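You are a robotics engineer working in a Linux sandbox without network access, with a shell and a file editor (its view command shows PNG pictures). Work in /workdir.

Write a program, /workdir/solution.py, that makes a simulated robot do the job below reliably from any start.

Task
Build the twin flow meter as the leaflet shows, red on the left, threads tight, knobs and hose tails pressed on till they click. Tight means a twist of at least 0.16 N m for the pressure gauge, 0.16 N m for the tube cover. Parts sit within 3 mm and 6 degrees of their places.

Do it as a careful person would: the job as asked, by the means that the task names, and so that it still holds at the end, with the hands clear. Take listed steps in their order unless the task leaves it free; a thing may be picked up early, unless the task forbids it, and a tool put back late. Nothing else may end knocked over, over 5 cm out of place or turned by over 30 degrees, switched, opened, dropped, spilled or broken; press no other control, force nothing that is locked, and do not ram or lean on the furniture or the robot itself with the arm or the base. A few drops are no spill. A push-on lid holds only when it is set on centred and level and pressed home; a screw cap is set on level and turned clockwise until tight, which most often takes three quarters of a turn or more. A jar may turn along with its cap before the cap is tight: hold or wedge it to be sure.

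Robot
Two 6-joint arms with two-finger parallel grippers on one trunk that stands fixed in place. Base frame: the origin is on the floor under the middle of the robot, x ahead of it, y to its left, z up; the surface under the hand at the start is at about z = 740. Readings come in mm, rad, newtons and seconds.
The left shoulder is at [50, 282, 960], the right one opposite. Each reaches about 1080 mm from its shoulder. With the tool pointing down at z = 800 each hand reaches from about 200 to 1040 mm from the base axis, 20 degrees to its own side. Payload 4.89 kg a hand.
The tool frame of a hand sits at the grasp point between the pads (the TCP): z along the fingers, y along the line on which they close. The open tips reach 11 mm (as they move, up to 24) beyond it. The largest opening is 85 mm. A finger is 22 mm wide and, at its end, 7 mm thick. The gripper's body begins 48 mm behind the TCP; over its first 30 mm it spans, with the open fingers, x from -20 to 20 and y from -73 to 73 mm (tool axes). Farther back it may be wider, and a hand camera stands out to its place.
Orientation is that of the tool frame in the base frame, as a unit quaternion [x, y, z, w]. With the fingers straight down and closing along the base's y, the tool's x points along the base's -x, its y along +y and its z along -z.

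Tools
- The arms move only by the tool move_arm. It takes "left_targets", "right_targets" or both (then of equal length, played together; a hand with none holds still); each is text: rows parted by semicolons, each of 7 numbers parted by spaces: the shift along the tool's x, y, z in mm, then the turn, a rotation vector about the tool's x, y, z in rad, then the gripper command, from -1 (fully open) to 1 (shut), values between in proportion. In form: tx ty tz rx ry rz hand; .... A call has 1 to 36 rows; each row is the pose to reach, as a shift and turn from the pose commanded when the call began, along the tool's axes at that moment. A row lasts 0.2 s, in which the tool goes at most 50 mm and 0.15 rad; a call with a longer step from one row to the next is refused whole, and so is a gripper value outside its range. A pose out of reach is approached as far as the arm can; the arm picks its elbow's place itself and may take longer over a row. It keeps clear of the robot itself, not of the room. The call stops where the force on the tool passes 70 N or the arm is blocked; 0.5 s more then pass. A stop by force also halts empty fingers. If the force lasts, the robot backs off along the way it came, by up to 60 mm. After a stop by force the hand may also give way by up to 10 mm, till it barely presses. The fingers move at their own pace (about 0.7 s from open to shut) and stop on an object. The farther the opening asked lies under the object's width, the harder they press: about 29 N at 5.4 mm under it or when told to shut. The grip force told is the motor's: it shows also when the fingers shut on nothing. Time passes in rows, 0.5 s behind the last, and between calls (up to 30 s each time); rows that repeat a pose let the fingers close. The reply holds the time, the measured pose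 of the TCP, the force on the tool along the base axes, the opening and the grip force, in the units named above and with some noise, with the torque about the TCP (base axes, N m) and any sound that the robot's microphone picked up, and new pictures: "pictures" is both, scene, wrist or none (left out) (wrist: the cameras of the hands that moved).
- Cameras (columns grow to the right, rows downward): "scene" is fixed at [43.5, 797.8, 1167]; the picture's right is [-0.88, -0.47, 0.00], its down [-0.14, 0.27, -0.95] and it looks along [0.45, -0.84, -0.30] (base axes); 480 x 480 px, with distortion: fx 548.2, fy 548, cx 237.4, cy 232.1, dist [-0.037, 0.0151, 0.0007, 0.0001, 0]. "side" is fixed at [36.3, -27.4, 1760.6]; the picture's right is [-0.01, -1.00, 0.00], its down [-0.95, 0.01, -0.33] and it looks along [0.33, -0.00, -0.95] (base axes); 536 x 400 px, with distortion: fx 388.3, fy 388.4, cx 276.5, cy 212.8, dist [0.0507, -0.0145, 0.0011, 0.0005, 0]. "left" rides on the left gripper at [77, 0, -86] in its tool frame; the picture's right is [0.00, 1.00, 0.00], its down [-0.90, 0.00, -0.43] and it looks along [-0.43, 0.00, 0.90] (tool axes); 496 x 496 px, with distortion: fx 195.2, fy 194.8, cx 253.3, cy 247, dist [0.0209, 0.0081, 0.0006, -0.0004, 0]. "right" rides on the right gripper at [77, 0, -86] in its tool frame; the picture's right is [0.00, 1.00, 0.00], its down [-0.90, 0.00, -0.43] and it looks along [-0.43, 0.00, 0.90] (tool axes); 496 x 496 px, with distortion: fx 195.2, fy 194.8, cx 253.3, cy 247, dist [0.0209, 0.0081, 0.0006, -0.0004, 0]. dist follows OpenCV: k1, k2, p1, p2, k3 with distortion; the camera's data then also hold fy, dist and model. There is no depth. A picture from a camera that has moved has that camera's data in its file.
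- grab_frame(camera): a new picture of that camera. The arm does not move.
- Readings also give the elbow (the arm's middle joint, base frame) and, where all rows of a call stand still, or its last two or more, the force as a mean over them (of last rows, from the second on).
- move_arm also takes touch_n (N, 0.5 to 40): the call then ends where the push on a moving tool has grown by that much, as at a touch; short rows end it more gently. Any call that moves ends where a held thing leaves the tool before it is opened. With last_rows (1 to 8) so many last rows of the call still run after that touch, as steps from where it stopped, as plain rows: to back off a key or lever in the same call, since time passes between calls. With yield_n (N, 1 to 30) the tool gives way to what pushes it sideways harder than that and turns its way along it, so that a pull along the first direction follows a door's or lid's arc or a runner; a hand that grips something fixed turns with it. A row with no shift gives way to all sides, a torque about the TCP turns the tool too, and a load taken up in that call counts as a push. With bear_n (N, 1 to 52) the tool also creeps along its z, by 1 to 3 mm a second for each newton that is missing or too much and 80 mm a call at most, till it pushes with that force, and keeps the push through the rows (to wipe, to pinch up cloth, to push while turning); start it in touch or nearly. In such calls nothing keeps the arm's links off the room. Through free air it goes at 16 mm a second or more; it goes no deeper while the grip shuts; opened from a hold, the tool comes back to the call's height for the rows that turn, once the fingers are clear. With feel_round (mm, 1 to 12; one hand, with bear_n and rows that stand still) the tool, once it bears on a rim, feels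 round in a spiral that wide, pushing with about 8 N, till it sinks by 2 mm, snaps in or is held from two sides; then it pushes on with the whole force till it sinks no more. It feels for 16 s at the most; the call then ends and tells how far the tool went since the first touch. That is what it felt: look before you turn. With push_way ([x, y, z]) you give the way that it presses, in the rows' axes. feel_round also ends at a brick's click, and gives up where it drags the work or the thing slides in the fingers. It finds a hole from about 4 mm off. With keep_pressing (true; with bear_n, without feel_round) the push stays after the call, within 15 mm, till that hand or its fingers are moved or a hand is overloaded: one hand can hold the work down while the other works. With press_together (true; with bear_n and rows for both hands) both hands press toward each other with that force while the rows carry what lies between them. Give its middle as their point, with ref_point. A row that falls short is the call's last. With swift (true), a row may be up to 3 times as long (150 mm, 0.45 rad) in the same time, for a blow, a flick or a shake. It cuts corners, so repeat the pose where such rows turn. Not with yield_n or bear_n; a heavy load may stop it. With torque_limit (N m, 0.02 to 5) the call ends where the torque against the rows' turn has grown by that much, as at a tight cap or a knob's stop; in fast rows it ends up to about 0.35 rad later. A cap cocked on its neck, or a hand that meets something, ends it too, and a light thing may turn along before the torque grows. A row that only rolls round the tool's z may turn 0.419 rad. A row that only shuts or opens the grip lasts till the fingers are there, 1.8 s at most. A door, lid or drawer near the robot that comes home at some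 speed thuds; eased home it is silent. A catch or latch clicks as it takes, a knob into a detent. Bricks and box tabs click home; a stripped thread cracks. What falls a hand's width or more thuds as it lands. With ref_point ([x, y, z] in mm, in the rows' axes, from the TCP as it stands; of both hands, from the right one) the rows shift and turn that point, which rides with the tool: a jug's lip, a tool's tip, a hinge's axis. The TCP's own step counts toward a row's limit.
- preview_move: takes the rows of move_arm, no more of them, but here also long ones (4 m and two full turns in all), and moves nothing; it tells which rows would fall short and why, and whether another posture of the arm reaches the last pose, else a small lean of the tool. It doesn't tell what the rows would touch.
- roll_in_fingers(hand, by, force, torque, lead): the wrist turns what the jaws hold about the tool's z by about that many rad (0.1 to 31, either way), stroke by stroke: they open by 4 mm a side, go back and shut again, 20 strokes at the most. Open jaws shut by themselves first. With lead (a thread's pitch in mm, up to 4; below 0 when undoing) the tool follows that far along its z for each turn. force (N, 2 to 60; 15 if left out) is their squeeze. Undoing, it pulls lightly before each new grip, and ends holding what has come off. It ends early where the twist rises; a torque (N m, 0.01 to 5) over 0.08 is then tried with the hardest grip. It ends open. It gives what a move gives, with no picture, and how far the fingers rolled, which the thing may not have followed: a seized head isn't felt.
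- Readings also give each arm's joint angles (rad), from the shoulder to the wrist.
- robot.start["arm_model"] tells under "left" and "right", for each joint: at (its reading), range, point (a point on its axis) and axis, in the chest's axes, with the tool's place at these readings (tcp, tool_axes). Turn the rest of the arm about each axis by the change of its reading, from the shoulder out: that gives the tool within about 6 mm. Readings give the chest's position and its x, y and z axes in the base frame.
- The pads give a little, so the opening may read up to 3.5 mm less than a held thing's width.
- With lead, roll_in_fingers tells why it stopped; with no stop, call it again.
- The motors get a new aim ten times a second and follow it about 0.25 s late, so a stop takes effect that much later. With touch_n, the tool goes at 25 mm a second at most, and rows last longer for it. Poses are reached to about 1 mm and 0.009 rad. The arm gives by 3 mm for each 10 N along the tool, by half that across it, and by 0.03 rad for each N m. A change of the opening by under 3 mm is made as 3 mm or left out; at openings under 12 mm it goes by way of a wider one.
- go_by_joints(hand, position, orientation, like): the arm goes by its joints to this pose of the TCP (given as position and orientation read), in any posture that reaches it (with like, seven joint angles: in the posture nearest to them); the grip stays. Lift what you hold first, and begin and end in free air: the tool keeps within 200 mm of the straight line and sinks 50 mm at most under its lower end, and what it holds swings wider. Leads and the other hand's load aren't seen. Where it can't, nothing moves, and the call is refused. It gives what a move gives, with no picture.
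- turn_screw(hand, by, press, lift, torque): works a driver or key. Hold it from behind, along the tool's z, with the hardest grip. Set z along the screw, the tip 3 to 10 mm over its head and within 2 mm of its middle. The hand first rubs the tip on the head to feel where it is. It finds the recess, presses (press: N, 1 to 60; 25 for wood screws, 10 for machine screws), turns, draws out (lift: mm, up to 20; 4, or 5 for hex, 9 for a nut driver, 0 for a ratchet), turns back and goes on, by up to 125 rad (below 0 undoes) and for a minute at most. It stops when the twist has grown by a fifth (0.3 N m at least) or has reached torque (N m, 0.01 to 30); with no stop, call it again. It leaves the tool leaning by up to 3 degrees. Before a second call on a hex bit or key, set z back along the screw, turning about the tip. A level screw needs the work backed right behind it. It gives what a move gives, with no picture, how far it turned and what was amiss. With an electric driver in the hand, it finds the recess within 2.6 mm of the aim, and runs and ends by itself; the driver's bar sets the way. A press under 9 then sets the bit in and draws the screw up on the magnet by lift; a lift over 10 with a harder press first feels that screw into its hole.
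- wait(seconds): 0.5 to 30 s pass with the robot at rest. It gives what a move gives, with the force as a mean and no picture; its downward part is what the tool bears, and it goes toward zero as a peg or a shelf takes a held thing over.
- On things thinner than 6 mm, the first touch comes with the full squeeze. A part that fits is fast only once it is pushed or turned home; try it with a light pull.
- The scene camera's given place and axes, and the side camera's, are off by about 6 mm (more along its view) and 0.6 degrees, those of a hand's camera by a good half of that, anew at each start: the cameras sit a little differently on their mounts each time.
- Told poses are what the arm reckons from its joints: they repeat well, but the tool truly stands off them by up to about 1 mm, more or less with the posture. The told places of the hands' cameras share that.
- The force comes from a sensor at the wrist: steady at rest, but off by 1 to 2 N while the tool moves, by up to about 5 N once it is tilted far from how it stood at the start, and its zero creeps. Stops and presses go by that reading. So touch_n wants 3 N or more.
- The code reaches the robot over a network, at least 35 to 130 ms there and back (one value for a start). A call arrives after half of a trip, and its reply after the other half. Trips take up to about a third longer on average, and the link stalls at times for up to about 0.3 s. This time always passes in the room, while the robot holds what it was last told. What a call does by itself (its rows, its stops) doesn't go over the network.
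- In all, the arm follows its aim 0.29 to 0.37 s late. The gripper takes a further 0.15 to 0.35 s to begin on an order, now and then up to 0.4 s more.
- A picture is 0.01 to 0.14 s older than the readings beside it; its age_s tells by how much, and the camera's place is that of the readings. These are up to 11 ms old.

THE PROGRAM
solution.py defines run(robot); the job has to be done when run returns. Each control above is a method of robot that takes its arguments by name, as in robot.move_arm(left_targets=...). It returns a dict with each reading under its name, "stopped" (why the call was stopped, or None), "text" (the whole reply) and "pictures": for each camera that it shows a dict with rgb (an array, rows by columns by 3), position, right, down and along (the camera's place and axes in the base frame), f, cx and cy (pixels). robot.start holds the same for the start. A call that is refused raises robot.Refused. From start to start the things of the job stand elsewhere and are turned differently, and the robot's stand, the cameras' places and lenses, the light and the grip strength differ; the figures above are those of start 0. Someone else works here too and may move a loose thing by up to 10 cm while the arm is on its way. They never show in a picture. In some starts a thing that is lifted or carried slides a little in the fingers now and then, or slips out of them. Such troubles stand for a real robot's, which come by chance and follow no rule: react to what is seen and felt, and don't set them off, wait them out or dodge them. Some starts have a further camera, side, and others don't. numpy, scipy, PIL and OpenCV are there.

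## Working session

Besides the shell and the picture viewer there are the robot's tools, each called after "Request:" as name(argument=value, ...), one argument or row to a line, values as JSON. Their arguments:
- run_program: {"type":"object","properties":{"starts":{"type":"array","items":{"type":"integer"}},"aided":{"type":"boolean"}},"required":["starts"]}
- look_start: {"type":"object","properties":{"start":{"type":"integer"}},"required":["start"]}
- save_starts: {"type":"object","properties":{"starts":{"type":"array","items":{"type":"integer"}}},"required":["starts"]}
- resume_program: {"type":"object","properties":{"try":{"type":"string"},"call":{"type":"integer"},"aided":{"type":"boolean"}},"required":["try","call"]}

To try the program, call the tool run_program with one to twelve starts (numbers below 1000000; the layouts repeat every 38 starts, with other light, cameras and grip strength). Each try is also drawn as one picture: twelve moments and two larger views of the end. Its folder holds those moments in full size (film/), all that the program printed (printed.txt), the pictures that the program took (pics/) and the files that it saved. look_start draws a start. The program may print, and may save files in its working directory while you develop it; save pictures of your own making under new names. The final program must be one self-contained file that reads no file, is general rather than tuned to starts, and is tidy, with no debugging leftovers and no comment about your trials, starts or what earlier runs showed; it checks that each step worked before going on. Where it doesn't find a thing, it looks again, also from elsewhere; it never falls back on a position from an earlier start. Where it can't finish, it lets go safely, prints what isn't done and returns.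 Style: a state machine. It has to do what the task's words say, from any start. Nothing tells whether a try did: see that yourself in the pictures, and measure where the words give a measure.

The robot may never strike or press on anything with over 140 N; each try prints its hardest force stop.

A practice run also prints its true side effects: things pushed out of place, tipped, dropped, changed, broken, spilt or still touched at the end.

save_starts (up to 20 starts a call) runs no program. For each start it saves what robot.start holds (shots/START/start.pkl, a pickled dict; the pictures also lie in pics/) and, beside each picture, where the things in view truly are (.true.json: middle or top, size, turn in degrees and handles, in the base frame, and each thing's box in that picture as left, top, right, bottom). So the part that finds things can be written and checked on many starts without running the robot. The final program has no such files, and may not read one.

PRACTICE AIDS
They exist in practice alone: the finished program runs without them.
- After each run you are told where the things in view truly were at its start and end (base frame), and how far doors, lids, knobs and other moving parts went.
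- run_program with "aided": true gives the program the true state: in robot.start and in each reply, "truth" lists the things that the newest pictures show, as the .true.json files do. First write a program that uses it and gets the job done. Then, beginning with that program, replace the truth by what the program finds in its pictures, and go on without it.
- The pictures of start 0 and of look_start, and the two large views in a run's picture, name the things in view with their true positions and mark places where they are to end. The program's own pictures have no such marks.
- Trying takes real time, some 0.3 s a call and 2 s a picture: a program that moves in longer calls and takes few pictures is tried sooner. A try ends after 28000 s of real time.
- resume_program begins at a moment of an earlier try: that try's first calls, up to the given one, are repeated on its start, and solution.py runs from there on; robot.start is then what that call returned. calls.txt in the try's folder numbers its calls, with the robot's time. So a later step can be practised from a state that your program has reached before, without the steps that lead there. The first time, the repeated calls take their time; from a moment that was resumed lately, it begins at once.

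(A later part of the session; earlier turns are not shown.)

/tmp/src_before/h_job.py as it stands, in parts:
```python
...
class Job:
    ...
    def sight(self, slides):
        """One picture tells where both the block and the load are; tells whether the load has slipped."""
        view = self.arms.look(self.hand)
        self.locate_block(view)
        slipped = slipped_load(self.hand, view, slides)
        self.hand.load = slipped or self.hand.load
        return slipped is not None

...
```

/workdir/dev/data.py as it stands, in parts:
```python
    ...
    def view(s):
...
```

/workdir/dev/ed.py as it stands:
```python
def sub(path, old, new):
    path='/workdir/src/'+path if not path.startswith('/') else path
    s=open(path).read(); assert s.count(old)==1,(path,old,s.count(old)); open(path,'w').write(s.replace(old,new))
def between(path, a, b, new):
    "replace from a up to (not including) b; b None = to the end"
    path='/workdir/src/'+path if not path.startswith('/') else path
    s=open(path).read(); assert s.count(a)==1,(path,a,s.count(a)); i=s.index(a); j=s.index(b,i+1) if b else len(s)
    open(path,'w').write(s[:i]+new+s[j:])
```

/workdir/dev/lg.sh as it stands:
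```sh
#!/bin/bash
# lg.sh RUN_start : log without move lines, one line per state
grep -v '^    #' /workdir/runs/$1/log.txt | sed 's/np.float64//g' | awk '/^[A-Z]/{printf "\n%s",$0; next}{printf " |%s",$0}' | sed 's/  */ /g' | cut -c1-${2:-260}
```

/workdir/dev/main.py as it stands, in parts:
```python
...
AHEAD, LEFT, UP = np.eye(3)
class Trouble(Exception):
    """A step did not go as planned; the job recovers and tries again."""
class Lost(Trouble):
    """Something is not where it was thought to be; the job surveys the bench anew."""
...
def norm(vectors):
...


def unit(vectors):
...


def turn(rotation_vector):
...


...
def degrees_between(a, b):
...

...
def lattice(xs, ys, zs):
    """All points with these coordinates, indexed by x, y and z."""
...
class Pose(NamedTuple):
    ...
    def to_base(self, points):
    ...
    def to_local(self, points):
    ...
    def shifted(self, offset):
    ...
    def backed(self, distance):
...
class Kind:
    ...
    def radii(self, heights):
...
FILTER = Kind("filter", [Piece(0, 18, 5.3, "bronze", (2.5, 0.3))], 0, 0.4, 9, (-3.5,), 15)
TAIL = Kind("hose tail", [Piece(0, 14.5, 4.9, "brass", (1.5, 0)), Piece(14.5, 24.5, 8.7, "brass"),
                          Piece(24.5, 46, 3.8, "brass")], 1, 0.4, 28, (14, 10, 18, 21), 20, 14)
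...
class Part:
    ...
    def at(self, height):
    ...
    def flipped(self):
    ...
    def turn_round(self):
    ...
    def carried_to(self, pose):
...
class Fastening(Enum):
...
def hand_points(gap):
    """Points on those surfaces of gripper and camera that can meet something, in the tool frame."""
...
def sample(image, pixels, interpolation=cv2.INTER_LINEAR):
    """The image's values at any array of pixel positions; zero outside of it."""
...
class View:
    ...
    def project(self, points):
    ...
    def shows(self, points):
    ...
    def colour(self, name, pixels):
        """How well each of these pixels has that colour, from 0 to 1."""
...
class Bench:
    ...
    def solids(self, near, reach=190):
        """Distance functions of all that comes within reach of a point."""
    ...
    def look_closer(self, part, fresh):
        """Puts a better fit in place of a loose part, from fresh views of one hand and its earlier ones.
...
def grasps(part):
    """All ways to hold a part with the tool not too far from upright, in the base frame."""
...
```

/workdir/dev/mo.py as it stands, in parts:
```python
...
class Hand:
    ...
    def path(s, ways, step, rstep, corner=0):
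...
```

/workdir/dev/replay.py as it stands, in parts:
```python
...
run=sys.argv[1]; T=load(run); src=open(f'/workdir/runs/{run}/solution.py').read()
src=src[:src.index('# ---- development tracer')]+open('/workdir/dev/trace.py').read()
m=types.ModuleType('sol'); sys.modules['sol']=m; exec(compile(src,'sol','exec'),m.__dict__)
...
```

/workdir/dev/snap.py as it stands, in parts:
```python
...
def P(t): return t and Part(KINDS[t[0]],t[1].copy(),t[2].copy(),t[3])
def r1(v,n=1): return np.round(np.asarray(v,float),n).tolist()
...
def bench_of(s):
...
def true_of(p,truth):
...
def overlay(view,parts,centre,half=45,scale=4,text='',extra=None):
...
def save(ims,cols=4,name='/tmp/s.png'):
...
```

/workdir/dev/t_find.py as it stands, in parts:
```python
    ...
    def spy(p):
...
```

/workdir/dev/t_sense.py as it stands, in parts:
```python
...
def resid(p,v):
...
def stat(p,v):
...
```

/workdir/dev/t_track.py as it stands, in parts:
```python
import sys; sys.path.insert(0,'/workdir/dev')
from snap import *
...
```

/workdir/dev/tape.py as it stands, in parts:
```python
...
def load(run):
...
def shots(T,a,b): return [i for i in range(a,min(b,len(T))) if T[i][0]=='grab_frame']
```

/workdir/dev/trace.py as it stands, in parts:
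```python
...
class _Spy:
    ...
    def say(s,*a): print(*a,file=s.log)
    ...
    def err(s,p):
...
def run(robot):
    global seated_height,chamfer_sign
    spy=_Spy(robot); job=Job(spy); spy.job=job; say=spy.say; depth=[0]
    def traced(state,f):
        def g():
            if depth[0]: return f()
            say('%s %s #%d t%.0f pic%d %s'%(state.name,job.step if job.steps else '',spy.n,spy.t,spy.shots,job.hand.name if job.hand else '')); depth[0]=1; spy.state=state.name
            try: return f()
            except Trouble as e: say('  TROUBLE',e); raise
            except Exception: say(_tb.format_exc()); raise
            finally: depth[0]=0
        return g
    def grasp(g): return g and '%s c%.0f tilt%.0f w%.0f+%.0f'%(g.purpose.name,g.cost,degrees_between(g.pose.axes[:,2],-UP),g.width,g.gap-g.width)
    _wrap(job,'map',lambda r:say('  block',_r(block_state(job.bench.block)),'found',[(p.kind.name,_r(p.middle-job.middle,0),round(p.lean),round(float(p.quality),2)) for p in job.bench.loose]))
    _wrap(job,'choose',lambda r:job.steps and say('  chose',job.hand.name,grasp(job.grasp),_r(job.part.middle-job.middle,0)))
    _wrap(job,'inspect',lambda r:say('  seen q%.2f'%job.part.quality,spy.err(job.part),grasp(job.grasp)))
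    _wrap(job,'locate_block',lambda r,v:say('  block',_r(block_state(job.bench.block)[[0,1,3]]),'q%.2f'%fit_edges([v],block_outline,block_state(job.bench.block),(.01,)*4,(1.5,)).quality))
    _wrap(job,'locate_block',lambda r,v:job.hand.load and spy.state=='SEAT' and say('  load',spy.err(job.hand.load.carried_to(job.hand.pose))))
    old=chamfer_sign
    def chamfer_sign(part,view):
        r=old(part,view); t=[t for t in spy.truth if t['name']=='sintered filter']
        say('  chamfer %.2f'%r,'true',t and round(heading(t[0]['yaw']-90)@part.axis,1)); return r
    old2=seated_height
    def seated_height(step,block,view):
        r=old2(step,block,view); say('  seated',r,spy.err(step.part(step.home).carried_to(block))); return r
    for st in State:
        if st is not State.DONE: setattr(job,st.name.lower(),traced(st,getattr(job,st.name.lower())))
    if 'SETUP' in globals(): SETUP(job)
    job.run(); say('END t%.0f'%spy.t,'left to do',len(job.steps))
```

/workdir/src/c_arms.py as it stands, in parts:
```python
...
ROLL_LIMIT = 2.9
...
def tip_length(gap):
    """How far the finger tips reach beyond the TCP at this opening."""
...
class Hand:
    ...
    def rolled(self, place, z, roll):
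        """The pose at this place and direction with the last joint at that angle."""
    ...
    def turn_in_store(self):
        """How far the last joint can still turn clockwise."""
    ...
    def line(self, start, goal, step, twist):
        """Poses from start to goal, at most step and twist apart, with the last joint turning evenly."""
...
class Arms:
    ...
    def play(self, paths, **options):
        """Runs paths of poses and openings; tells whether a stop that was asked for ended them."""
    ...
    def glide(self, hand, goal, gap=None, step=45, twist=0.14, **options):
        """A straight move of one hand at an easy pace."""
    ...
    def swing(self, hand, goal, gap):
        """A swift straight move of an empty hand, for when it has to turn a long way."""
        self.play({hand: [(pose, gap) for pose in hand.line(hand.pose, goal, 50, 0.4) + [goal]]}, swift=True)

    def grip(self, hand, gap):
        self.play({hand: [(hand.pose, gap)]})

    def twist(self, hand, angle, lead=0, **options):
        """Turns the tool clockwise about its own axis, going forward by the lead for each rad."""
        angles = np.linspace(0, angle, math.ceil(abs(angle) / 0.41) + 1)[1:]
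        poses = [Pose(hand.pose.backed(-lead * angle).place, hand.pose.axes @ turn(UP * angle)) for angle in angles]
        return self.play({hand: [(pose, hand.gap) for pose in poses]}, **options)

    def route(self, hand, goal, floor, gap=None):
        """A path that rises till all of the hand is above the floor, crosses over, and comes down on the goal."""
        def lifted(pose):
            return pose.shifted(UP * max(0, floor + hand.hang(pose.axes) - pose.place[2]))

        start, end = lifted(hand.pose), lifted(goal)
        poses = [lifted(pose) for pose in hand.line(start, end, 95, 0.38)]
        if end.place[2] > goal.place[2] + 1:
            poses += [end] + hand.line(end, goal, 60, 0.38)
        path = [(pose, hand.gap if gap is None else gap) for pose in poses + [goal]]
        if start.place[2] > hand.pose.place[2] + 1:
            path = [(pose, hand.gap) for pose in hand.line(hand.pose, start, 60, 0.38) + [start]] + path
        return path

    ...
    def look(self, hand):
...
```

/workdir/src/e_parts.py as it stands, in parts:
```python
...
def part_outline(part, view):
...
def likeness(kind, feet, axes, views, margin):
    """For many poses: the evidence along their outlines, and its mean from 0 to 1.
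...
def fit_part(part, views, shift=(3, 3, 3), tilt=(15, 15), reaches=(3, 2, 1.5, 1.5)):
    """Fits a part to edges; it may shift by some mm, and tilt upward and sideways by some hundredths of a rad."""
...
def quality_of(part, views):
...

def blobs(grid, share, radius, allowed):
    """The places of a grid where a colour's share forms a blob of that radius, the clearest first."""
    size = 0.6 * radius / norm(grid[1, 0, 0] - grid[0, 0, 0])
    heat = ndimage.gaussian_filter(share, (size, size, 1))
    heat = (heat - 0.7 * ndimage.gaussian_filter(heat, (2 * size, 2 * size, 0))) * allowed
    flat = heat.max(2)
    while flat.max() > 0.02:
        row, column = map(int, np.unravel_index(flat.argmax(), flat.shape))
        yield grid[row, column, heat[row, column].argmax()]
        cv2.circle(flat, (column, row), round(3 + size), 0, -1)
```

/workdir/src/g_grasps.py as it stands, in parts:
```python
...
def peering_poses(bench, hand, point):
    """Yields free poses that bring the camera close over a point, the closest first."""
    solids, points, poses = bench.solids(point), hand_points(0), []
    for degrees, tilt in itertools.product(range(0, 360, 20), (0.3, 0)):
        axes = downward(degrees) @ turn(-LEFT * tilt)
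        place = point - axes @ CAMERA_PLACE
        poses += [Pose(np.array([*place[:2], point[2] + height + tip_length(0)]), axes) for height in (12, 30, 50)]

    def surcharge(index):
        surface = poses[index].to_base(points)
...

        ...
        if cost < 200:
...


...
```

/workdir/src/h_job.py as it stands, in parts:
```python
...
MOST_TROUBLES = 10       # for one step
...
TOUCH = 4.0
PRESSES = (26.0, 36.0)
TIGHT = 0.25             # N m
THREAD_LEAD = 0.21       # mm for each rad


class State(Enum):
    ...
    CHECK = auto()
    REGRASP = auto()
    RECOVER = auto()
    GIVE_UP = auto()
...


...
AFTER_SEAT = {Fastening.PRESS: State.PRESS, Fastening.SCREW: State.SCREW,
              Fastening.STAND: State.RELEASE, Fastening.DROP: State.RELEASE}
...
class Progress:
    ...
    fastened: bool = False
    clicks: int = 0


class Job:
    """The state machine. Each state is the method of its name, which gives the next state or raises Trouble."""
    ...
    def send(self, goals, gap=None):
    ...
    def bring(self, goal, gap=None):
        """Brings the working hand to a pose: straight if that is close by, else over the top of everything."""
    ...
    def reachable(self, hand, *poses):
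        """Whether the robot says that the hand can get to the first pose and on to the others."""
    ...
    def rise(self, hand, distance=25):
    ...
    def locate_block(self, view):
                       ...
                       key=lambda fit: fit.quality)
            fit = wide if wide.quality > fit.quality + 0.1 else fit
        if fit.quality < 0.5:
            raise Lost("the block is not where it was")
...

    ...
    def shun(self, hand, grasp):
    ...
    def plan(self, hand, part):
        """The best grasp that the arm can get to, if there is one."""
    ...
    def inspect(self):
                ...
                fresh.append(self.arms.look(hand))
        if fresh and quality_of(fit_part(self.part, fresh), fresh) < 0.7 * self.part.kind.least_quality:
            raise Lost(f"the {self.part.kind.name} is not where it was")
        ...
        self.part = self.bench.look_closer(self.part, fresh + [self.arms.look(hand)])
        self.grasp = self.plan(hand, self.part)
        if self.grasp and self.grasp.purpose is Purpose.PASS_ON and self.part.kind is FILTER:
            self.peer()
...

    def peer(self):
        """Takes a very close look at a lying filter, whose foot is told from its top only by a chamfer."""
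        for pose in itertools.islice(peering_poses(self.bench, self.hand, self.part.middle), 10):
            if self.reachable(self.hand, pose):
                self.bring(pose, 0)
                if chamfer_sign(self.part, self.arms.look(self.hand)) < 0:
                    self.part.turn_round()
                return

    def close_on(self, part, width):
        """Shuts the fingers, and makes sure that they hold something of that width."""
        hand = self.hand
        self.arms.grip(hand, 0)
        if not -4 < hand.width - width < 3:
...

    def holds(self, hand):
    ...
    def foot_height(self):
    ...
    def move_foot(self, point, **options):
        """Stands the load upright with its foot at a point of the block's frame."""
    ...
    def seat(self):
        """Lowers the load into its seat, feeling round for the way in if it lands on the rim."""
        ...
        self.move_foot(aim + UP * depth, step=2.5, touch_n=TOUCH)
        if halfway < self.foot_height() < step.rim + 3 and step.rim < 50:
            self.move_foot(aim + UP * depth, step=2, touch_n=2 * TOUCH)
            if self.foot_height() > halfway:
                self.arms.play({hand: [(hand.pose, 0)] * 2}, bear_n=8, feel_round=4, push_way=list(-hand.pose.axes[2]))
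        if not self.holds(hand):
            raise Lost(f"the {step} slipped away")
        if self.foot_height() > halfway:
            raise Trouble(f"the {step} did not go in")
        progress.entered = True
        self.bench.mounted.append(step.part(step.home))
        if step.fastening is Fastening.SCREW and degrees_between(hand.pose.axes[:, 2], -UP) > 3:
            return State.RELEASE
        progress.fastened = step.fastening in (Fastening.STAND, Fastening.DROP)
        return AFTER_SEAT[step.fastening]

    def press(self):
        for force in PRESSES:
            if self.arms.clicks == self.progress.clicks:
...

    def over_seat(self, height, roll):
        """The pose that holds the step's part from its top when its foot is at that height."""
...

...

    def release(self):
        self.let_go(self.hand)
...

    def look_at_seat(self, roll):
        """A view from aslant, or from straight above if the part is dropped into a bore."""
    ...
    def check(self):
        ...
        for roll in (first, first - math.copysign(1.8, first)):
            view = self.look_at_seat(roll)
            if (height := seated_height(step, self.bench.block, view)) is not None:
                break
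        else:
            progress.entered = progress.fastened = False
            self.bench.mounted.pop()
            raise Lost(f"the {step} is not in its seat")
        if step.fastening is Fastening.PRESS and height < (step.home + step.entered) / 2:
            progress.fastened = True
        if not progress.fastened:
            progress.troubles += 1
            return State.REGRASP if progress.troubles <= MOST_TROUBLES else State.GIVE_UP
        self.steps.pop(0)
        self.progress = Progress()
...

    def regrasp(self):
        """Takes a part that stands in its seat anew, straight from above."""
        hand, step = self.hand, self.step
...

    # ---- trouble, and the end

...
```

```bash
cd /workdir && export OMP_NUM_THREADS=1 OPENBLAS_NUM_THREADS=1 && cat > /tmp/e.py <<'E'
import sys; sys.path.insert(0,'/workdir/dev')
from ed import *
sub('c_arms.py',"""+ [goal]]}, swift=True)

    def grip""","""+ [goal]]}, swift=True)
        if norm(goal.place - hand.pose.place) > 0.8:
            self.glide(hand, goal)

    def grip""")
sub('c_arms.py',"""        angles = np.linspace(0, angle, math.ceil(abs(angle) / 0.41) + 1)[1:]
        poses = [Pose(hand.pose.backed(-lead * angle).place, hand.pose.axes @ turn(UP * angle)) for angle in angles]
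""","""        start, angles = hand.commanded, np.linspace(0, angle, math.ceil(abs(angle) / 0.41) + 1)[1:]
        poses = [Pose(start.backed(-lead * angle).place, start.axes @ turn(UP * angle)) for angle in angles]
""")
sub('c_arms.py',"""        poses = [lifted(pose) for pose in hand.line(start, end, 95, 0.38)]
        if end.place[2] > goal.place[2] + 1:
            poses += [end] + hand.line(end, goal, 60, 0.38)
""","""        across, upright, twist = (45, 40, 0.25) if hand.load else (95, 60, 0.38)
        poses = [lifted(pose) for pose in hand.line(start, end, across, twist)]
        if end.place[2] > goal.place[2] + 1:
            poses += [end] + hand.line(end, goal, upright, twist)
""")
sub('c_arms.py',"hand.line(hand.pose, start, 60, 0.38)","hand.line(hand.pose, start, upright, twist)")
between('e_parts.py',"def seated_height(","def blobs(",'''def is_seated(step, block, view):
    """Whether a view shows the step's part in its seat."""
    kind = step.kind
    if step.fastening is Fastening.DROP:
        top = block.to_base((step.x, step.y, step.home + kind.length) + lattice((-2, 0, 2), (-2, 0, 2), [0]))
        return view.colour(kind.widest.colour, view.project(top)).mean() > 0.3
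    feet = block.to_base([(step.x, step.y, height) for height in np.arange(step.home - 3, step.entered + 4, 0.5)])
    return likeness(kind, feet, np.resize(UP, feet.shape), [view], 1.2)[1].max() > 0.8 * kind.least_quality


''')
h='h_job.py'
sub(h,"""THREAD_LEAD = 0.21       # mm for each rad
""","""THREAD_LEAD = 0.21       # mm for each rad
LEAST_TURN = 14.0        # before which a thread cannot be home
""")
sub(h,"""    REGRASP = auto()
""","""    PUSH = auto()
    REGRASP = auto()
""")
sub(h,"""    clicks: int = 0

""","""    clicks: int = 0
    turned: float = 0

""")
sub(h,"""            fit = wide if wide.quality > fit.quality + 0.1 else fit
""","""            fit = wide if wide.quality > max(fit.quality + 0.1, 0.65) else fit
""")
between(h,"""        if fresh and quality_of(fit_part(self.part, fresh), fresh)""","""        self.grasp = self.plan(hand, self.part)
        if self.grasp and""",'''        part = self.part
        if not fresh or quality_of(fit_part(part, fresh), fresh) > 0.7 * part.kind.least_quality:
            self.send({hand: grasp.pose.backed(grasp.standoff)}, grasp.gap)
            self.part = self.bench.look_closer(part, fresh + [self.arms.look(hand)])
        if self.part in (part, None):
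            self.shun(hand, grasp)
            raise Lost(f"the {part.kind.name} is not where it was")
''')
between(h,"        if halfway < self.foot_height() < step.rim + 3","    def press(self):",'''        if halfway < self.foot_height() < step.rim + 3 and step.rim < 50:
            self.move_foot(aim + UP * depth, step=2, touch_n=2 * TOUCH)
            if self.foot_height() > halfway:
                self.arms.play({hand: [(hand.pose, 0)] * 2}, bear_n=8, feel_round=4, push_way=list(-hand.pose.axes[2]))
        if not self.holds(hand):
            raise Lost(f"the {step} slipped away")
        if self.foot_height() > halfway:
            raise Trouble(f"the {step} did not go in")
        progress.entered, progress.turned = True, 0
        self.bench.mounted.append(step.part(step.home))
        astray = norm(self.bench.block.to_local(hand.pose.to_base(hand.load.foot))[:2] - (step.x, step.y)) > 2
        if step.fastening is Fastening.SCREW and (astray or degrees_between(hand.pose.axes[:, 2], -UP) > 3):
            return State.RELEASE
        progress.fastened = step.fastening in (Fastening.STAND, Fastening.DROP)
        return AFTER_SEAT[step.fastening]

''')
between(h,"    def over_seat(self, height, roll):","    def release(self):",'''    def push(self):
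        """Feels with shut fingers whether a part that gave no click is home, and pushes on its top if not."""
        hand, step, clicks = self.hand, self.step, self.arms.clicks
        home = hand.rolled(self.bench.block.to_base((step.x, step.y, step.home + step.kind.length + tip_length(0))), -UP, 0)
        self.bring(home.backed(25), 0)
        if self.arms.glide(hand, home.shifted(-UP * 4), step=3, touch_n=TOUCH):
            if hand.pose.place[2] > home.place[2] + 2:
                self.arms.glide(hand, hand.pose.shifted(-UP * 28), step=2, touch_n=PRESSES[-1])
                self.progress.fastened = self.arms.clicks > clicks
            else:
                self.progress.fastened = True
        self.rise(hand)
        return State.CHECK

    def over_thread(self):
        """The step's part where its thread has it, the pose that holds it with the wrist wound back, and its width."""
        step, kind = self.step, self.step.kind
        part = step.part(max(step.entered - THREAD_LEAD * self.progress.turned, step.home)).carried_to(self.bench.block)
        width = 2 * kind.radii(np.arange(kind.end_grip, kind.length)).max()
        place = part.at(kind.end_grip + tip_length(width))
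        return part, self.hand.rolled(place, -UP, (ROLL_LIMIT - 0.05) * self.hand.side), width

    def regrasp(self):
        """Brings the open fingers down round a part that stands in its thread."""
        _, pose, width = self.over_thread()
        self.bring(pose.backed(self.step.kind.length - self.step.kind.end_grip + 12), width + 12)
        if self.arms.glide(self.hand, pose, step=5, touch_n=TOUCH):
            raise Trouble("the fingers met something on the way in")
        return State.SCREW

    def screw(self):
        """One stroke of the wrist; where the twist rises, it goes on in small steps till the part is tight."""
        hand, progress = self.hand, self.progress
        if progress.turned > 3 * LEAST_TURN:
            progress.turned = LEAST_TURN
            raise Trouble(f"the {self.step} does not get tight")
        part, pose, width = self.over_thread()
        if hand.gap == 0:
            self.arms.grip(hand, hand.width + 10)
        self.arms.swing(hand, pose, hand.gap)
        rest_force, rest_twist = hand.force, hand.torque[2]
        self.close_on(part, width)
        progress.turned += hand.turn_in_store()
        resisted = self.arms.twist(hand, hand.turn_in_store(), THREAD_LEAD, torque_limit=0.1)
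        while resisted and not (strained := norm((hand.force - rest_force)[:2]) > 9) and hand.turn_in_store() > 0.1:
            if (twist := hand.torque[2] - rest_twist) >= TIGHT:
                progress.turned -= hand.turn_in_store()
                if progress.turned < LEAST_TURN:
                    self.arms.twist(hand, -min(1.5, 2 * ROLL_LIMIT - hand.turn_in_store()))
                    raise Trouble(f"the {self.step} jams in its thread")
                progress.fastened = True
                return State.RELEASE
            self.arms.twist(hand, 0.05 if twist > 0.15 else 0.1)
        progress.turned -= hand.turn_in_store()
        return State.RELEASE if resisted and strained else State.SCREW

''')
between(h,"""            view = self.look_at_seat(roll)
""","""        self.steps.pop(0)""",'''            view = self.look_at_seat(roll)
            if is_seated(step, self.bench.block, view):
                break
        else:
            progress.entered = progress.fastened = False
            self.bench.mounted.pop()
            raise Lost(f"the {step} is not in its seat")
        if not progress.fastened:
            progress.troubles += 1
            if progress.troubles > MOST_TROUBLES:
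                return State.GIVE_UP
            return State.PUSH if step.fastening is Fastening.PRESS else State.REGRASP
''')
between(h,'''    def regrasp(self):
        """Takes a part that stands''',"    # ---- trouble, and the end","")
t='/workdir/dev/trace.py'
sub(t,"global seated_height,","global is_seated,")
between(t,"    old2=seated_height","    for st in State:","""    old2=is_seated
    def is_seated(step,block,view):
        r=old2(step,block,view); say('  seated',r,spy.err(step.part(step.home).carried_to(block))); return r
""")
E
python3 /tmp/e.py && bash dev/build.sh; grep -n "chamfer" runs/014_start108/log.txt; grep -n -A30 "^INSPECT filter" runs/014_start108/log.txt | cut -c1-120 | head -40
```

```text
195:  chamfer 1.00 true -1.0
197:  chamfer 1.00 true -1.0
199:  chamfer 1.00 true -1.0
201:  chamfer 1.00 true -1.0
203:  chamfer 1.00 true -1.0
172:INSPECT filter #163 t202 pic43 right
173-    #165 204.0 r2 [343.2, -53.5, 898.8] w20.3 F[0.0, 0.0, 0.0] Tz0.00 
174-    #168 205.5 r3 [352.7, -193.1, 900.2] w20.3 F[0.0, -0.0, -0.0] Tz0.00 
175-    #170 207.3 r5 [315.6, -125.5, 796.5] w20.3 F[0.0, -0.0, -0.0] Tz0.00 
176-  seen q0.94 err[0.4, 0.2, -0.2] lean 90/90 MOVE c62 tilt0 w11+10
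177-PICK filter #172 t207 pic46 right
178-    #173 208.7 r1 [315.6, -125.6, 796.4] w20.3 F[-0.0, -0.0, 0.0] Tz0.01 
179-    #174 210.8 r7 [315.8, -125.2, 765.7] w20.3 F[0.0, -0.0, 0.0] Tz0.00 {'touch_n': 4.0}
180-    #175 212.1 r1 [315.7, -125.2, 765.7] w10.5 F[0.0, -0.0, 1.0] Tz0.01 
181-    #176 213.4 r3 [315.8, -125.2, 796.0] w10.5 F[0.0, -0.0, -1.0] Tz0.01 
182-SET_DOWN filter #176 t213 pic46 right
183-    #178 217.1 r11 [424.4, 211.4, 791.2] w10.5 F[0.0, -0.0, 0.0] Tz0.01 
184-    #179 219.2 r7 [423.8, 211.5, 775.6] w10.5 F[1.0, 0.0, 1.0] Tz0.01 {'touch_n': 4.0} stopped in row 7 (right hand)
185-    #180 220.5 r1 [423.9, 211.5, 775.6] w22.4 F[0.0, -0.0, 0.0] Tz0.00 
186-    #181 221.8 r3 [423.3, 210.4, 809.8] w22.4 F[0.0, -0.0, -0.0] Tz0.00 
187-CHOOSE filter #181 t222 pic46 right
188-    #182 225.3 r13 [549.2, -599.0, 1002.8] w22.4 F[0.0, 0.0, 0.0] Tz0.01 
189-  chose left PASS_ON c33 tilt0 w11+10 [10.0, 165.0, -31.0]
190:INSPECT filter #183 t225 pic46 left
191-    #185 228.1 l9 [442.3, 141.9, 899.4] w19.9 F[0.0, 0.0, -1.0] Tz0.01 
192-    #188 229.6 l3 [373.8, 263.3, 899.0] w19.9 F[-0.0, -0.0, -1.0] Tz-0.01 
193-    #190 231.4 l5 [439.7, 221.7, 806.8] w19.9 F[-0.0, -0.0, -1.0] Tz0.01 
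194-    #194 236.1 l17 [479.6, 301.6, 791.0] w0.0 F[-0.0, 1.0, -0.0] Tz-0.01 
195-  chamfer 1.00 true -1.0
196-    #197 239.0 l10 [380.1, 301.5, 791.3] w0.0 F[-1.0, 0.0, -1.0] Tz-0.01 
197-  chamfer 1.00 true -1.0
198-    #200 243.0 l15 [505.7, 151.6, 790.7] w0.0 F[0.0, -1.0, -0.0] Tz0.03 
199-  chamfer 1.00 true -1.0
200-    #203 245.9 l10 [522.3, 249.2, 808.4] w0.0 F[0.0, 1.0, 0.0] Tz-0.02 
201-  chamfer 1.00 true -1.0
202-    #206 250.1 l16 [336.4, 182.5, 808.7] w0.0 F[-0.0, -1.0, -1.0] Tz-0.02 
203-  chamfer 1.00 true -1.0
204-  seen q0.84 err[-0.3, 0.6, -0.2] lean 90/90 PASS_ON c31 tilt0 w11+10
205-PICK filter #208 t250 pic54 left
206-    #209 252.9 l9 [440.6, 221.8, 807.6] w20.6 F[-0.0, 0.0, -0.0] Tz0.00 
207-    #210 255.1 l7 [440.8, 221.6, 775.9] w20.6 F[-0.0, 0.0, 0.0] Tz0.02 {'touch_n': 4.0}
208-    #211 256.6 l1 [440.7, 221.6, 775.9] w10.5 F[-1.0, 0.0, -0.0] Tz0.02 
209-    #212 257.9 l3 [440.6, 221.6, 805.6] w10.5 F[-1.0, 0.0, -1.0] Tz-0.02 
210-HAND_OVER filter #212 t258 pic54 left
211-    #213 260.2 l8 [478.1, 0.6, 935.3] w10.5 F[1.0, -2.0, -2.0] Tz-0.17 
```

```bash
cd /workdir && export OMP_NUM_THREADS=1 OPENBLAS_NUM_THREADS=1 && cat > /tmp/a.py <<'E'
import sys; sys.path.insert(0,'/workdir/dev')
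from snap import *
ims=[];im2=[]
T=load('014_start108')
for i in shots(T,191,208):
    h,v,s,tr=at(T,i); p=P(s['part']); f=fit_part(p,[v])
    print(i,r1(v.place-p.middle),r1(p.axis,2),r1(f.middle-p.middle))
    ims.append(overlay(v,[],p.middle,half=28,scale=4,text='%d'%i,extra=p.foot[None]))
    im2.append(overlay(v,[f],p.middle,half=28,scale=4,text='%d'%i,extra=p.foot[None]))
save(ims+im2,6)
E
python3 /tmp/a.py; cat dev/t_sense.py
```

```text
191 [81.4, 47.7, 143.8] [-0.87, -0.5, 0.0] [0.4, 0.6, 0.5]
195 [-2.2, -5.2, 99.7] [-0.87, -0.5, 0.0] [0.9, -0.7, 1.7]
198 [3.2, -5.0, 100.5] [-0.87, -0.5, 0.0] [1.0, -0.4, 1.7]
201 [-4.2, 3.8, 99.9] [-0.87, -0.5, 0.0] [0.3, -0.1, 1.7]
204 [-5.8, -2.1, 117.5] [-0.87, -0.5, 0.0] [0.5, -0.5, 1.5]
207 [6.1, 3.0, 117.8] [-0.87, -0.5, 0.0] [1.0, 0.2, 1.1]
import sys; sys.path.insert(0,'/workdir/dev')
from snap import *
def resid(p,v):
    p=fit_part(p,[v],(3,3,1),(1,10))
    o=part_outline(p,v); px,ac,w=find_edges(v,o,2); m=np.sum((v.project(o.points)-px)*ac,1)*norm(v.place-p.middle)/195
    return p,m,w
def stat(p,v):
    out=[]
    for q in (p,p.flipped()):
        q,m,w=resid(q,v); k=FILTER.template[3]!=0
        out.append(np.sum((w*np.minimum(m**2,1))[k])/np.sum(w[k]))
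    return out[1]-out[0]
if __name__=='__main__':
  for run in sys.argv[1:]:
    T=load(run); out=[]
    for i in shots(T,0,9999):
        s=T[i][2]['snap']
        if s['state']=='INSPECT' and s['step']==4:
            h,v,s,tr=at(T,i); p=P(s['part']); t=true_of(p,tr)
            if not t: continue
            ax=heading(t['yaw']-90) if t['tilt']>45 else UP; q=Part(FILTER,np.array(t['centre'])-9*ax,ax)
            out.append('%s%.0f:%+.2f'%('L' if t['tilt']>45 else 'u',norm(v.place-q.middle),stat(q,v)))
    print(run,*out)
```

View /tmp/s.png

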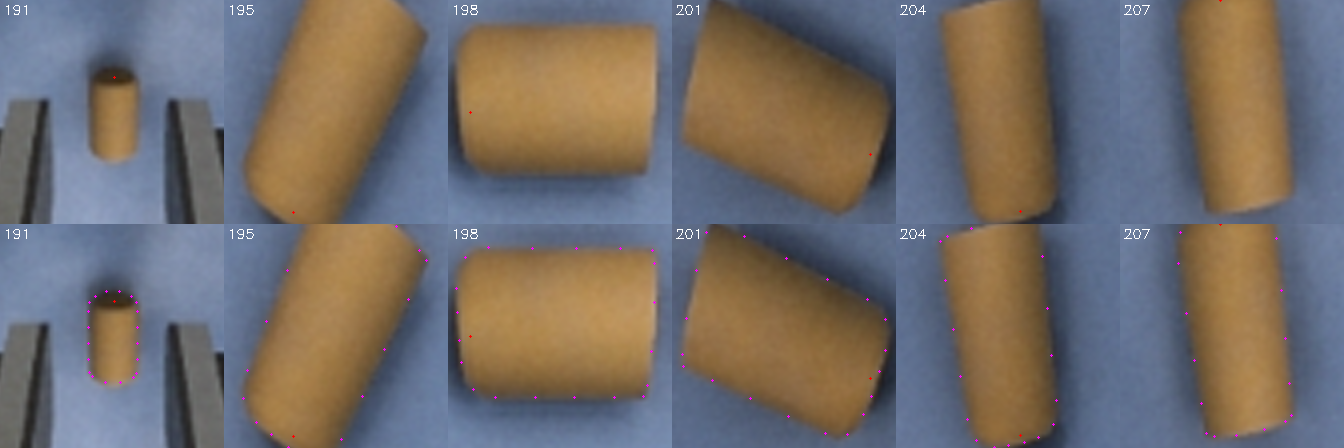

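```bash
cd /workdir && export OMP_NUM_THREADS=1 OPENBLAS_NUM_THREADS=1 && cat > /tmp/a.py <<'E'
import sys; sys.path.insert(0,'/workdir/dev')
from snap import *
for run in ('014_start108','013_start46','013_start47','014_start99'):
    T=load(run); last=None
    for i in shots(T,0,9999):
        s=T[i][2]['snap']
        for t in T[i][2].get('truth',[]):
            if t['name']=='sintered filter':
                k=(tuple(t['centre']),t['yaw'],t['tilt'])
                if k!=last and s['step']<6: print(run,i,s['state'],k,s['part'] and s['part'][0]=='filter' and r1(s['part'][2],2), {a:b for a,b in t.items() if a not in('centre','yaw','tilt','name','box')} if last is None else ''); 
                last=k
E
python3 /tmp/a.py
```

```text
014_start108 2 FIND_BLOCK ((323.0, -125.0, 745.0), 94.0, 90) None {'size': [11.0, 11.0, 18.0], 'foot_top_z': [738.0, 753.0]}
014_start108 186 INSPECT ((430.0, 215.0, 755.0), 120.0, 90) [-0.87, -0.5, 0.0] 
014_start108 223 SEAT ((440.0, 50.0, 834.0), -105.0, 0) [-0.87, -0.5, 0.0] 
014_start108 229 CHECK ((440.0, 51.0, 795.0), -105.0, 0) [-0.87, -0.5, 0.0] 
014_start108 275 CHECK ((441.0, 51.0, 795.0), -105.0, 0) False 
013_start46 2 FIND_BLOCK ((336.0, -216.0, 745.0), -2.0, 90) None {'size': [11.0, 11.0, 18.0], 'foot_top_z': [739.0, 752.0]}
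013_start46 276 INSPECT ((379.0, 156.0, 755.0), 30.0, 90) [-0.5, 0.86, 0.0] 
013_start46 288 HAND_OVER ((478.0, 25.0, 930.0), -68.0, 135) [-0.53, 0.85, -0.0] 
013_start46 298 SEAT ((440.0, 0.0, 836.0), -89.0, 179) [-0.53, 0.85, -0.0] 
013_start46 305 CHECK ((440.0, 0.0, 795.0), -90.0, 180) [-0.53, 0.85, -0.0] 
013_start47 2 FIND_BLOCK ((440.0, -166.0, 745.0), 3.0, 90) None {'size': [11.0, 11.0, 18.0], 'foot_top_z': [739.0, 752.0]}
013_start47 178 INSPECT ((581.0, 106.0, 755.0), -149.0, 90) [-0.5, 0.87, -0.0] 
013_start47 190 HAND_OVER ((500.0, -23.0, 929.0), -71.0, 46) [-0.54, 0.84, 0.0] 
013_start47 200 SEAT ((491.0, 51.0, 834.0), -61.0, 1) [-0.54, 0.84, 0.0] 
013_start47 207 CHECK ((490.0, 51.0, 795.0), -60.0, 0) [-0.54, 0.84, 0.0] 
014_start99 2 FIND_BLOCK ((296.0, -132.0, 759.0), 130.0, 0) None {'size': [11.0, 11.0, 18.0], 'foot_top_z': [750.0, 768.0]}
014_start99 169 SEAT ((338.0, 1.0, 835.0), 145.0, 0) [-0.0, 0.0, 1.0] 
014_start99 175 CHECK ((339.0, 0.0, 795.0), 164.0, 0) [-0.0, 0.0, 1.0] 
014_start99 206 SCREW ((339.0, -1.0, 795.0), 164.0, 0) False 
```

```bash
cd /workdir && export OMP_NUM_THREADS=1 OPENBLAS_NUM_THREADS=1 && cat > /tmp/a.py <<'E'
import sys; sys.path.insert(0,'/workdir/dev')
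from snap import *
from t_sense import *
T=load('014_start108')
print(r1(FILTER.template.T[FILTER.template[3]!=0],2))
for blur in (0,1,1.6):
  for i in shots(T,191,208):
    h,v,s,tr=at(T,i); p=P(s['part'])
    if blur: v.image=cv2.GaussianBlur(v.image,(0,0),blur); v.image=cv2.convertScaleAbs(v.image+np.random.normal(0,3,v.image.shape))
    k=(FILTER.template[3]!=0)&(FILTER.template[5]!=0)
    q=fit_part(p,[v],(3,3,1),(1,10))
    print(blur,i,'%.2f'%stat(p,v),[r1(resid(x,v)[1][k],1) for x in (p,p.flipped())],[round(float(quality_of(resid(x,v)[0],[v])),2) for x in (p,p.flipped())])
E
python3 /tmp/a.py
```

```text
[[2.5, 5.3, 2.5, -1.0, -1.56, 0.0], [2.5, 5.3, 2.5, -1.0, -0.35, 0.0], [2.5, 5.3, 2.5, -1.0, 0.35, 0.0], [2.5, 5.3, 2.5, -1.0, 1.56, 0.0], [2.5, 5.3, 2.5, -1.0, -2.0, -1.0], [2.5, 5.3, 2.5, -1.0, 2.0, 1.0], [17.7, 5.3, 0.3, 1.0, -1.56, 0.0], [17.7, 5.3, 0.3, 1.0, -0.35, 0.0], [17.7, 5.3, 0.3, 1.0, 0.35, 0.0], [17.7, 5.3, 0.3, 1.0, 1.56, 0.0], [17.7, 5.3, 0.3, 1.0, -2.0, -1.0], [17.7, 5.3, 0.3, 1.0, 2.0, 1.0]]
0 191 0.02 [[-0.3, -0.3, -0.0, -0.0], [-0.2, -0.1, -0.1, -0.1]] [0.78, 0.79]
0 195 -0.01 [[-0.4, -0.3, 0.2, -0.1], [1.0, 0.5, 0.8, 0.6]] [0.84, 0.78]
0 198 0.22 [[-0.3, -0.2, -0.2, -0.2], [-1.1, -1.1, 0.6, 0.9]] [0.84, 0.8]
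0 201 0.07 [[-0.2, -0.3, 0.0, -0.4], [1.2, -0.7, 0.6, 0.6]] [0.84, 0.8]
0 204 0.05 [[-0.3, -0.2, -0.2, -0.0], [1.5, -0.7, 0.8, 0.7]] [0.84, 0.78]
0 207 0.36 [[-0.3, -0.3, -0.3, -0.3], [-1.1, -1.1, 0.5, 0.8]] [0.84, 0.82]
1 191 0.03 [[-0.2, -0.5, 0.1, -0.0], [-0.2, -0.1, -0.3, -0.0]] [0.62, 0.63]
1 195 -0.02 [[-0.2, -0.0, 0.5, 0.3], [-0.8, 0.6, -0.3, 1.0]] [0.83, 0.74]
1 198 0.06 [[0.2, 0.2, 0.2, 0.3], [0.2, -0.6, 0.8, 0.8]] [0.76, 0.8]
1 201 -0.01 [[0.6, 0.8, 0.7, -0.5], [-1.2, -0.5, 0.0, -0.7]] [0.81, 0.73]
1 204 0.06 [[0.1, 0.2, 0.7, 0.0], [1.5, -0.6, 0.7, 1.3]] [0.83, 0.76]
1 207 0.22 [[-0.5, -0.1, 0.4, 0.1], [-0.6, -0.6, 0.4, 0.3]] [0.83, 0.8]
1.6 191 -0.16 [[-0.4, 0.3, 0.8, 0.7], [0.3, 0.5, -0.3, -0.2]] [0.41, 0.43]
1.6 195 0.08 [[0.1, 0.1, 0.3, 1.0], [-0.1, -0.6, 1.1, 0.3]] [0.75, 0.7]
1.6 198 -0.01 [[0.2, 0.0, -0.2, 0.7], [-0.1, -0.7, 0.6, 0.9]] [0.81, 0.77]
1.6 201 0.06 [[0.6, -0.3, 0.2, -0.0], [0.3, -0.6, 0.8, 0.6]] [0.75, 0.67]
1.6 204 -0.05 [[0.4, -0.6, 1.1, 1.2], [-0.0, -0.1, -0.5, 0.3]] [0.74, 0.71]
1.6 207 0.09 [[-0.0, 0.4, 1.0, 0.3], [-0.7, -0.0, 0.3, 1.2]] [0.79, 0.75]
```

```bash
cd /workdir && export OMP_NUM_THREADS=1 OPENBLAS_NUM_THREADS=1 && cat > /tmp/e.py <<'E'
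import sys; sys.path.insert(0,'/workdir/dev')
from ed import *
between('e_parts.py',"def chamfer_sign(","def is_seated(",'''def sharpness(part, view):
    """How far the corners at a part's top stand out, in a close view from the side."""
    points, normals, _, _ = part_outline(part, view)
    _, _, _, end, _, flare = part.kind.template
    lines = points[:, None] + np.linspace(-2.5, 2, 19)[:, None] * normals[:, None]
    tints = unit(sample(view.image, view.project(lines)) + 10)
    from_inside, from_outside = norm(tints - tints[:, :1]), norm(tints - tints[:, -1:])
    filled = np.mean(from_outside / (from_inside + from_outside + 1e-6), axis=1)
    return filled[(end > 0) & (flare != 0)].mean() - 0.7 * filled[(end > 0) & (flare == 0)].mean()


''')
sub('h_job.py',"""                if chamfer_sign(self.part, self.arms.look(self.hand)) < 0:
""","""                view = self.arms.look(self.hand)
                seen = fit_part(self.part, [view], (3, 3, 1), (1, 10))
                if sharpness(seen, view) < sharpness(seen.flipped(), view):
""")
t='/workdir/dev/trace.py'
sub(t,"is_seated,chamfer_sign","is_seated,sharpness")
between(t,"    old=chamfer_sign","    old2=is_seated","""    old=sharpness
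    def sharpness(part,view):
        r=old(part,view); say('  sharp %.3f'%r); return r
""")
E
python3 /tmp/e.py; bash dev/build.sh; cat > /tmp/a.py <<'E'
import sys; sys.path.insert(0,'/workdir/dev')
from snap import *
T=load('014_start108')
for blur in (0,1,1.6):
  out=[]
  for i in shots(T,191,208):
    h,v,s,tr=at(T,i); p=P(s['part'])
    if blur: v.image=cv2.GaussianBlur(v.image,(0,0),blur); v.image=cv2.convertScaleAbs(v.image+np.random.normal(0,3,v.image.shape))
    q=fit_part(p,[v],(3,3,1),(1,10)); q2=fit_part(p.flipped(),[v],(3,3,1),(1,10)).flipped()
    out.append([round(float(sharpness(x,v)-sharpness(x.flipped(),v)),3) for x in (q,q2)])
  print(blur,out)
E
python3 /tmp/a.py
```

```text
0 [[0.024, 0.027], [0.098, 0.098], [0.097, 0.113], [0.094, 0.097], [0.071, 0.069], [0.098, 0.117]]
1 [[0.028, 0.018], [0.045, 0.05], [0.102, 0.089], [0.074, 0.079], [0.054, 0.04], [0.09, 0.069]]
1.6 [[0.005, 0.004], [0.05, 0.058], [0.091, 0.089], [0.071, 0.077], [0.012, 0.017], [0.079, 0.1]]
```

```bash
cd /workdir && export OMP_NUM_THREADS=1 OPENBLAS_NUM_THREADS=1 && cat > /tmp/e.py <<'E'
import sys; sys.path.insert(0,'/workdir/dev')
from ed import *
between('h_job.py',"    def peer(self):","    def close_on(",'''    def peer(self):
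        """Takes very close looks at a lying filter, whose foot is told from its top only by a chamfer."""
        evidence = 0
        for pose in itertools.islice(peering_poses(self.bench, self.hand, self.part.middle), 6):
            if abs(evidence) < 0.06 and self.reachable(self.hand, pose):
                self.bring(pose, 0)
                view = self.arms.look(self.hand)
                seen = fit_part(self.part, [view], (3, 3, 1), (1, 10))
                evidence += sharpness(seen, view) - sharpness(seen.flipped(), view)
        if evidence < 0:
            self.part.turn_round()

''')
sub('g_grasps.py',"range(0, 360, 20), (0.3, 0)","range(0, 360, 30), (0.3, 0)")
E
python3 /tmp/e.py; bash dev/build.sh; bash dev/lg.sh 014_start107 330 | sed -n 5,40p | grep -v "^REL\|^PRESS\|^FIND\|^SURV\|^RECOV"; python3 dev/layouts.py | grep -A1 "^ *\(31\|36\|24\|25\|26\|27\|28\|30\|33\|34\|35\)\b" | cut -c1-330 | head -40
```

```text
MAP left red knob #43 t45 pic22 right | block [418.6, -49.7, 785.6, 0.0] found [('gauge', [-91.0, 84.0, -25.0], 27, 0.69), ('tube cover', [121.0, -176.0, 15.0], 0, 0.41), ('tube cover', [116.0, 212.0, -17.0], 92, 0.59), ('red knob', [-23.0, -149.0, -27.0], 0, 0.86), ('green knob', [-22.0, 194.0, -27.0], 0, 0.92), ('flow tube', [
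CHOOSE left red knob #43 t45 pic22 right | chose right SEAT c7 tilt0 w27+10 [-23.0, -149.0, -27.0]
INSPECT left red knob #44 t45 pic22 right | seen q0.88 err[-0.1, -0.5, -0.4] lean 0/0 SEAT c6 tilt0 w27+10
PICK left red knob #53 t68 pic25 right
SEAT left red knob #57 t76 pic25 right | block [420.1, -49.9, 0.3] q0.72 | load err[0.9, -0.7, 0.2] lean 0/1
CHECK left red knob #66 t88 pic26 right | block [419.5, -50.2, 0.2] q0.87 | seated 10.5 err[-0.6, -0.3, -0.4] lean 0/0
CHOOSE right green knob #68 t90 pic27 right | chose left SEAT c7 tilt0 w27+10 [-22.0, 194.0, -27.0]
INSPECT right green knob #70 t93 pic27 left | seen q0.87 err[-1.5, 1.3, -0.4] lean 0/0 SEAT c6 tilt0 w27+10
PICK right green knob #79 t99 pic30 left
SEAT right green knob #83 t106 pic30 left | block [419.0, -48.7, 0.1] q0.88 | load err[0.0, 1.7, -0.1] lean 0/1
CHECK right green knob #91 t118 pic31 left | block [418.4, -48.5, -0.0] q0.89 | seated 8.5 err[-1.6, 1.5, -0.4] lean 0/0
CHOOSE left hose tail #93 t120 pic32 left | chose right MOVE c66 tilt30 w17+10 [67.0, -177.0, -27.0]
INSPECT left hose tail #95 t125 pic32 right | seen q0.63 err[-0.8, -0.9, 0.3] lean 90/90 MOVE c64 tilt30 w17+10
PICK left hose tail #104 t131 pic35 right
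SET_DOWN left hose tail #108 t138 pic35 right
CHOOSE left hose tail #113 t147 pic35 right | chose right PASS_ON c28 tilt0 w17+10 [-10.0, 165.0, -27.0]
INSPECT left hose tail #114 t147 pic35 right | seen q0.56 err[-1.0, -0.7, 0.3] lean 90/90 PASS_ON c25 tilt0 w17+10
PICK left hose tail #123 t154 pic38 right
HAND_OVER left hose tail #127 t161 pic38 right
SEAT left hose tail #134 t174 pic38 left | block [417.9, -48.6, 0.4] q0.85 | load err[-0.0, 0.4, 1.9] lean 0/1
CHECK left hose tail #145 t195 pic39 left | block [417.8, -48.7, 0.4] q0.89 | seated 3.5 err[-2.6, 1.2, -0.4] lean 0/0
CHOOSE right hose tail #147 t197 pic40 left | TROUBLE found no hose tail that can be taken
MAP right hose tail #187 t229 pic66 left | block [419.1, -50.6, 785.6, -0.2] found [('gauge', [-91.0, 84.0, -25.0], 27, 0.74), ('tube cover', [116.0, 212.0, -17.0], 92, 0.61), ('tube cover', [120.0, -175.0, 15.0], 0, 0.37), ('flow tube', [129.0, -110.0, 7.0], 0, 0.69), ('flow tube', [127.0, 111.0, 7.0], 0, 0.65), ('hose tail', [
CHOOSE right hose tail #187 t229 pic66 left | TROUBLE found no hose tail that can be taken
24 [320, -50] Kr(-95,-149,14 t33 y152) Kg(-96,164,14 t29 y-80) T(100,160,18 t90 y-35) T(2,-165,18 t90 y0) F(-99,-9,9) G(125,0,35) Fr(90,-65,19) Fg(-6,141,19) C(-71,245,29 t91 y-79) C(120,-175,61)
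25 [370, 0] Kr(13,-160,19) Kg(-2,199,19) T(60,143,35) T(96,-61,18 t90 y-57) F(-102,-146,9) G(125,0,35) Fr(-72,-214,5 t90 y-174) Fg(15,130,19) C(120,175,61) C(88,-190,28 t91 y174)
26 [320, -50] Kr(67,-201,19) Kg(-97,188,14 t26 y52) T(-29,184,18 t90 y6) T(29,-145,18 t90 y174) F(35,157,19) G(125,0,35) Fr(-78,-80,19) Fg(119,53,19) C(120,175,61) C(120,-175,61)
27 [320, -50] Kr(-94,-116,15 t35 y-146) Kg(-61,174,19) T(123,67,18 t90 y154) T(103,-160,19 t90 y145) F(-91,-14,9) G(125,0,35) Fr(-92,-169,9) Fg(-9,219,5 t90 y-178) C(-82,237,28 t90 y67) C(-27,-195,29 t91 y13)
28 [370, 50] Kr(-36,-155,19) Kg(-94,181,15 t35 y76) T(62,257,18 t90 y17) T(111,-62,18 t90 y26) F(104,-142,19) G(125,0,35) Fr(-88,-219,9) Fg(121,65,19) C(120,175,61) C(41,-188,29 t91 y102)
29 [320, -50] Kr(32,-148,19) Kg(-79,220,14 t30 y-54) T(13,146,18 t90 y-85) T(105,-140,18 t90 y-28) F(-27,224,9) G(121,-25,31) Fr(-99,21,9) Fg(78,218,5 t90 y3) C(120,175,61) C(-86,-89,28 t80 y119)
30 [370, -100] Kr(-83,-109,19) Kg(-46,166,19) T(115,68,18 t90 y-2) T(59,-201,18 t90 y-121) F(131,-61,19) G(125,0,35) Fr(-30,-148,19) C(52,192,28 t90 y-58) C(120,-175,61)
31 [420, -50] Kr(-24,-150,19) Kg(-22,193,19) T(46,220,9 t90 y79) T(67,-176,18 t90 y64) F(127,31,19) G(-90,83,21 t24 y12) Fr(139,-248,19) Fg(109,146,19) C(116,212,28 t91 y66) C(120,-175,61)
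32 [420, 50] Kr(-97,-49,14 t27 y58) Kg(-5,170,19) T(40,247,18 t90 y116) T(21,-147,18 t90 y4) F(-97,-175,5 t90 y94) G(125,29,31) Fr(33,-192,19) Fg(-98,110,5 t90 y89) C(-85,218,23 t89 y-90) C(130,-214,29 t91 y-127)
33 [420, -50] Kr(-10,-189,19) Kg(-49,142,19) T(60,143,35) T(22,-141,18 t90 y168) F(-9,139,19) G(126,29,31) Fr(-107,-73,9) Fg(129,149,19) C(64,225,29 t91 y-65) C(94,-197,29 t91 y-52)
34 [370, 0] Kr(-96,-219,9) Kg(-39,159,19) T(118,32,18 t90 y38) T(19,-151,18 t90 y1) F(12,309,19) G(49,175,31) Fr(93,-135,19) Fg(-92,-16,9) C(120,175,61) C(142,-265,29 t91 y56)
35 [320, -50] Kr(-66,-143,19) Kg(-78,162,19) T(28,150,18 t90 y-83) T(135,-224,14 t92 y-15) F(44,265,19) G(125,0,35) Fr(99,-52,19) Fg(-73,4,19) C(34,200,29 t91 y-177) C(67,-187,28 t90 y51)
36 [370, 100] Kr(-98,-108,9) Kg(-63,194,19) T(40,214,9 t90 y-79) T(47,-162,18 t90 y-26) F(-41,143,19) G(110,25,31) Fr(-71,-23,19) Fg(13,293,19) C(100,200,28 t90 y-65) C(-55,-188,28 t90 y110)
37 [470, 50] Kr(-81,-176,19) Kg(-83,120,19) T(35,148,18 t90 y101) T(143,-164,18 t90 y-70) F(-19,-180,19) G(-55,215,25 t35 y53) Fr(-42,-135,19) Fg(18,310,19) C(56,215,29 t91 y-42) C(134,-37,29 t91 y-136)
```

```bash
cd /workdir && export OMP_NUM_THREADS=1 OPENBLAS_NUM_THREADS=1 && cat > /tmp/a.py <<'E'
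import sys; sys.path.insert(0,'/workdir/dev')
from snap import *
T=load('014_start107'); ims=[]
i=shots(T,190,230)[0]; h,v,s,tr=at(T,i); b=bench_of(s); p=[p for p in b.loose if p.kind is TAIL][0]
print(r1(b.mat.to_local(p.middle)),r1(p.axis,2),p.quality,[(q.kind.name,r1(q.middle-p.middle,0)) for q in b.loose if norm(q.middle-p.middle)<120])
L=[(norm(at(T,j)[1].place-p.middle),j) for j in shots(T,150,260)]
for _,j in sorted(L)[:12:2]:
    h,v,s,tr=at(T,j)
    if v.shows(p.middle): ims.append(overlay(v,[p],p.middle,half=70,scale=3,text=str(j))); t=true_of(p,tr)
print(t); save(ims[:3],3)
opts=[g for g in grasps(p) if g.width>40]; sol=b.solids(p.middle)
R=[]
for g in opts:
    pts=g.pose.to_base(hand_points(round(g.gap))); d=[float(f(pts).min()) for f in sol]
    R.append((min(d),int(np.argmin(d)),round(g.cost),round(degrees_between(g.pose.axes[:,2],-UP)),g.gap-g.width))
print(len(opts),len(sol),sorted(R,reverse=True)[:8])
E
python3 /tmp/a.py
```

```text
[4.9, 220.3, -1.3] [0.98, -0.18, -0.0] 0.683328446113001 [('tube cover', [71.0, -8.0, 20.0]), ('hose tail', [0.0, 0.0, 0.0]), ('green float', [63.0, -74.0, 10.0])]
{'name': 'hose tail', 'centre': [466.0, 170.0, 749.0], 'size': [16.0, 19.0, 46.0], 'yaw': 79.0, 'tilt': 90, 'foot_top_z': [737.0, 762.0]}
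252 18 [(-3.599921658621952, 1, 77, 30, 6.0), (-3.6790069288725817, 2, 73, 30, 10.0), (-3.850159931495, 2, 75, 45, 10), (-4.155957362037043, 2, 69, 30, 10.0), (-4.289749748320691, 12, 73, 30, 6.0), (-4.415803288104485, 2, 79, 45, 6), (-4.653611331036599, 12, 73, 30, 10.0), (-4.672258341308179, 2, 78, 45, 10.0)]
```

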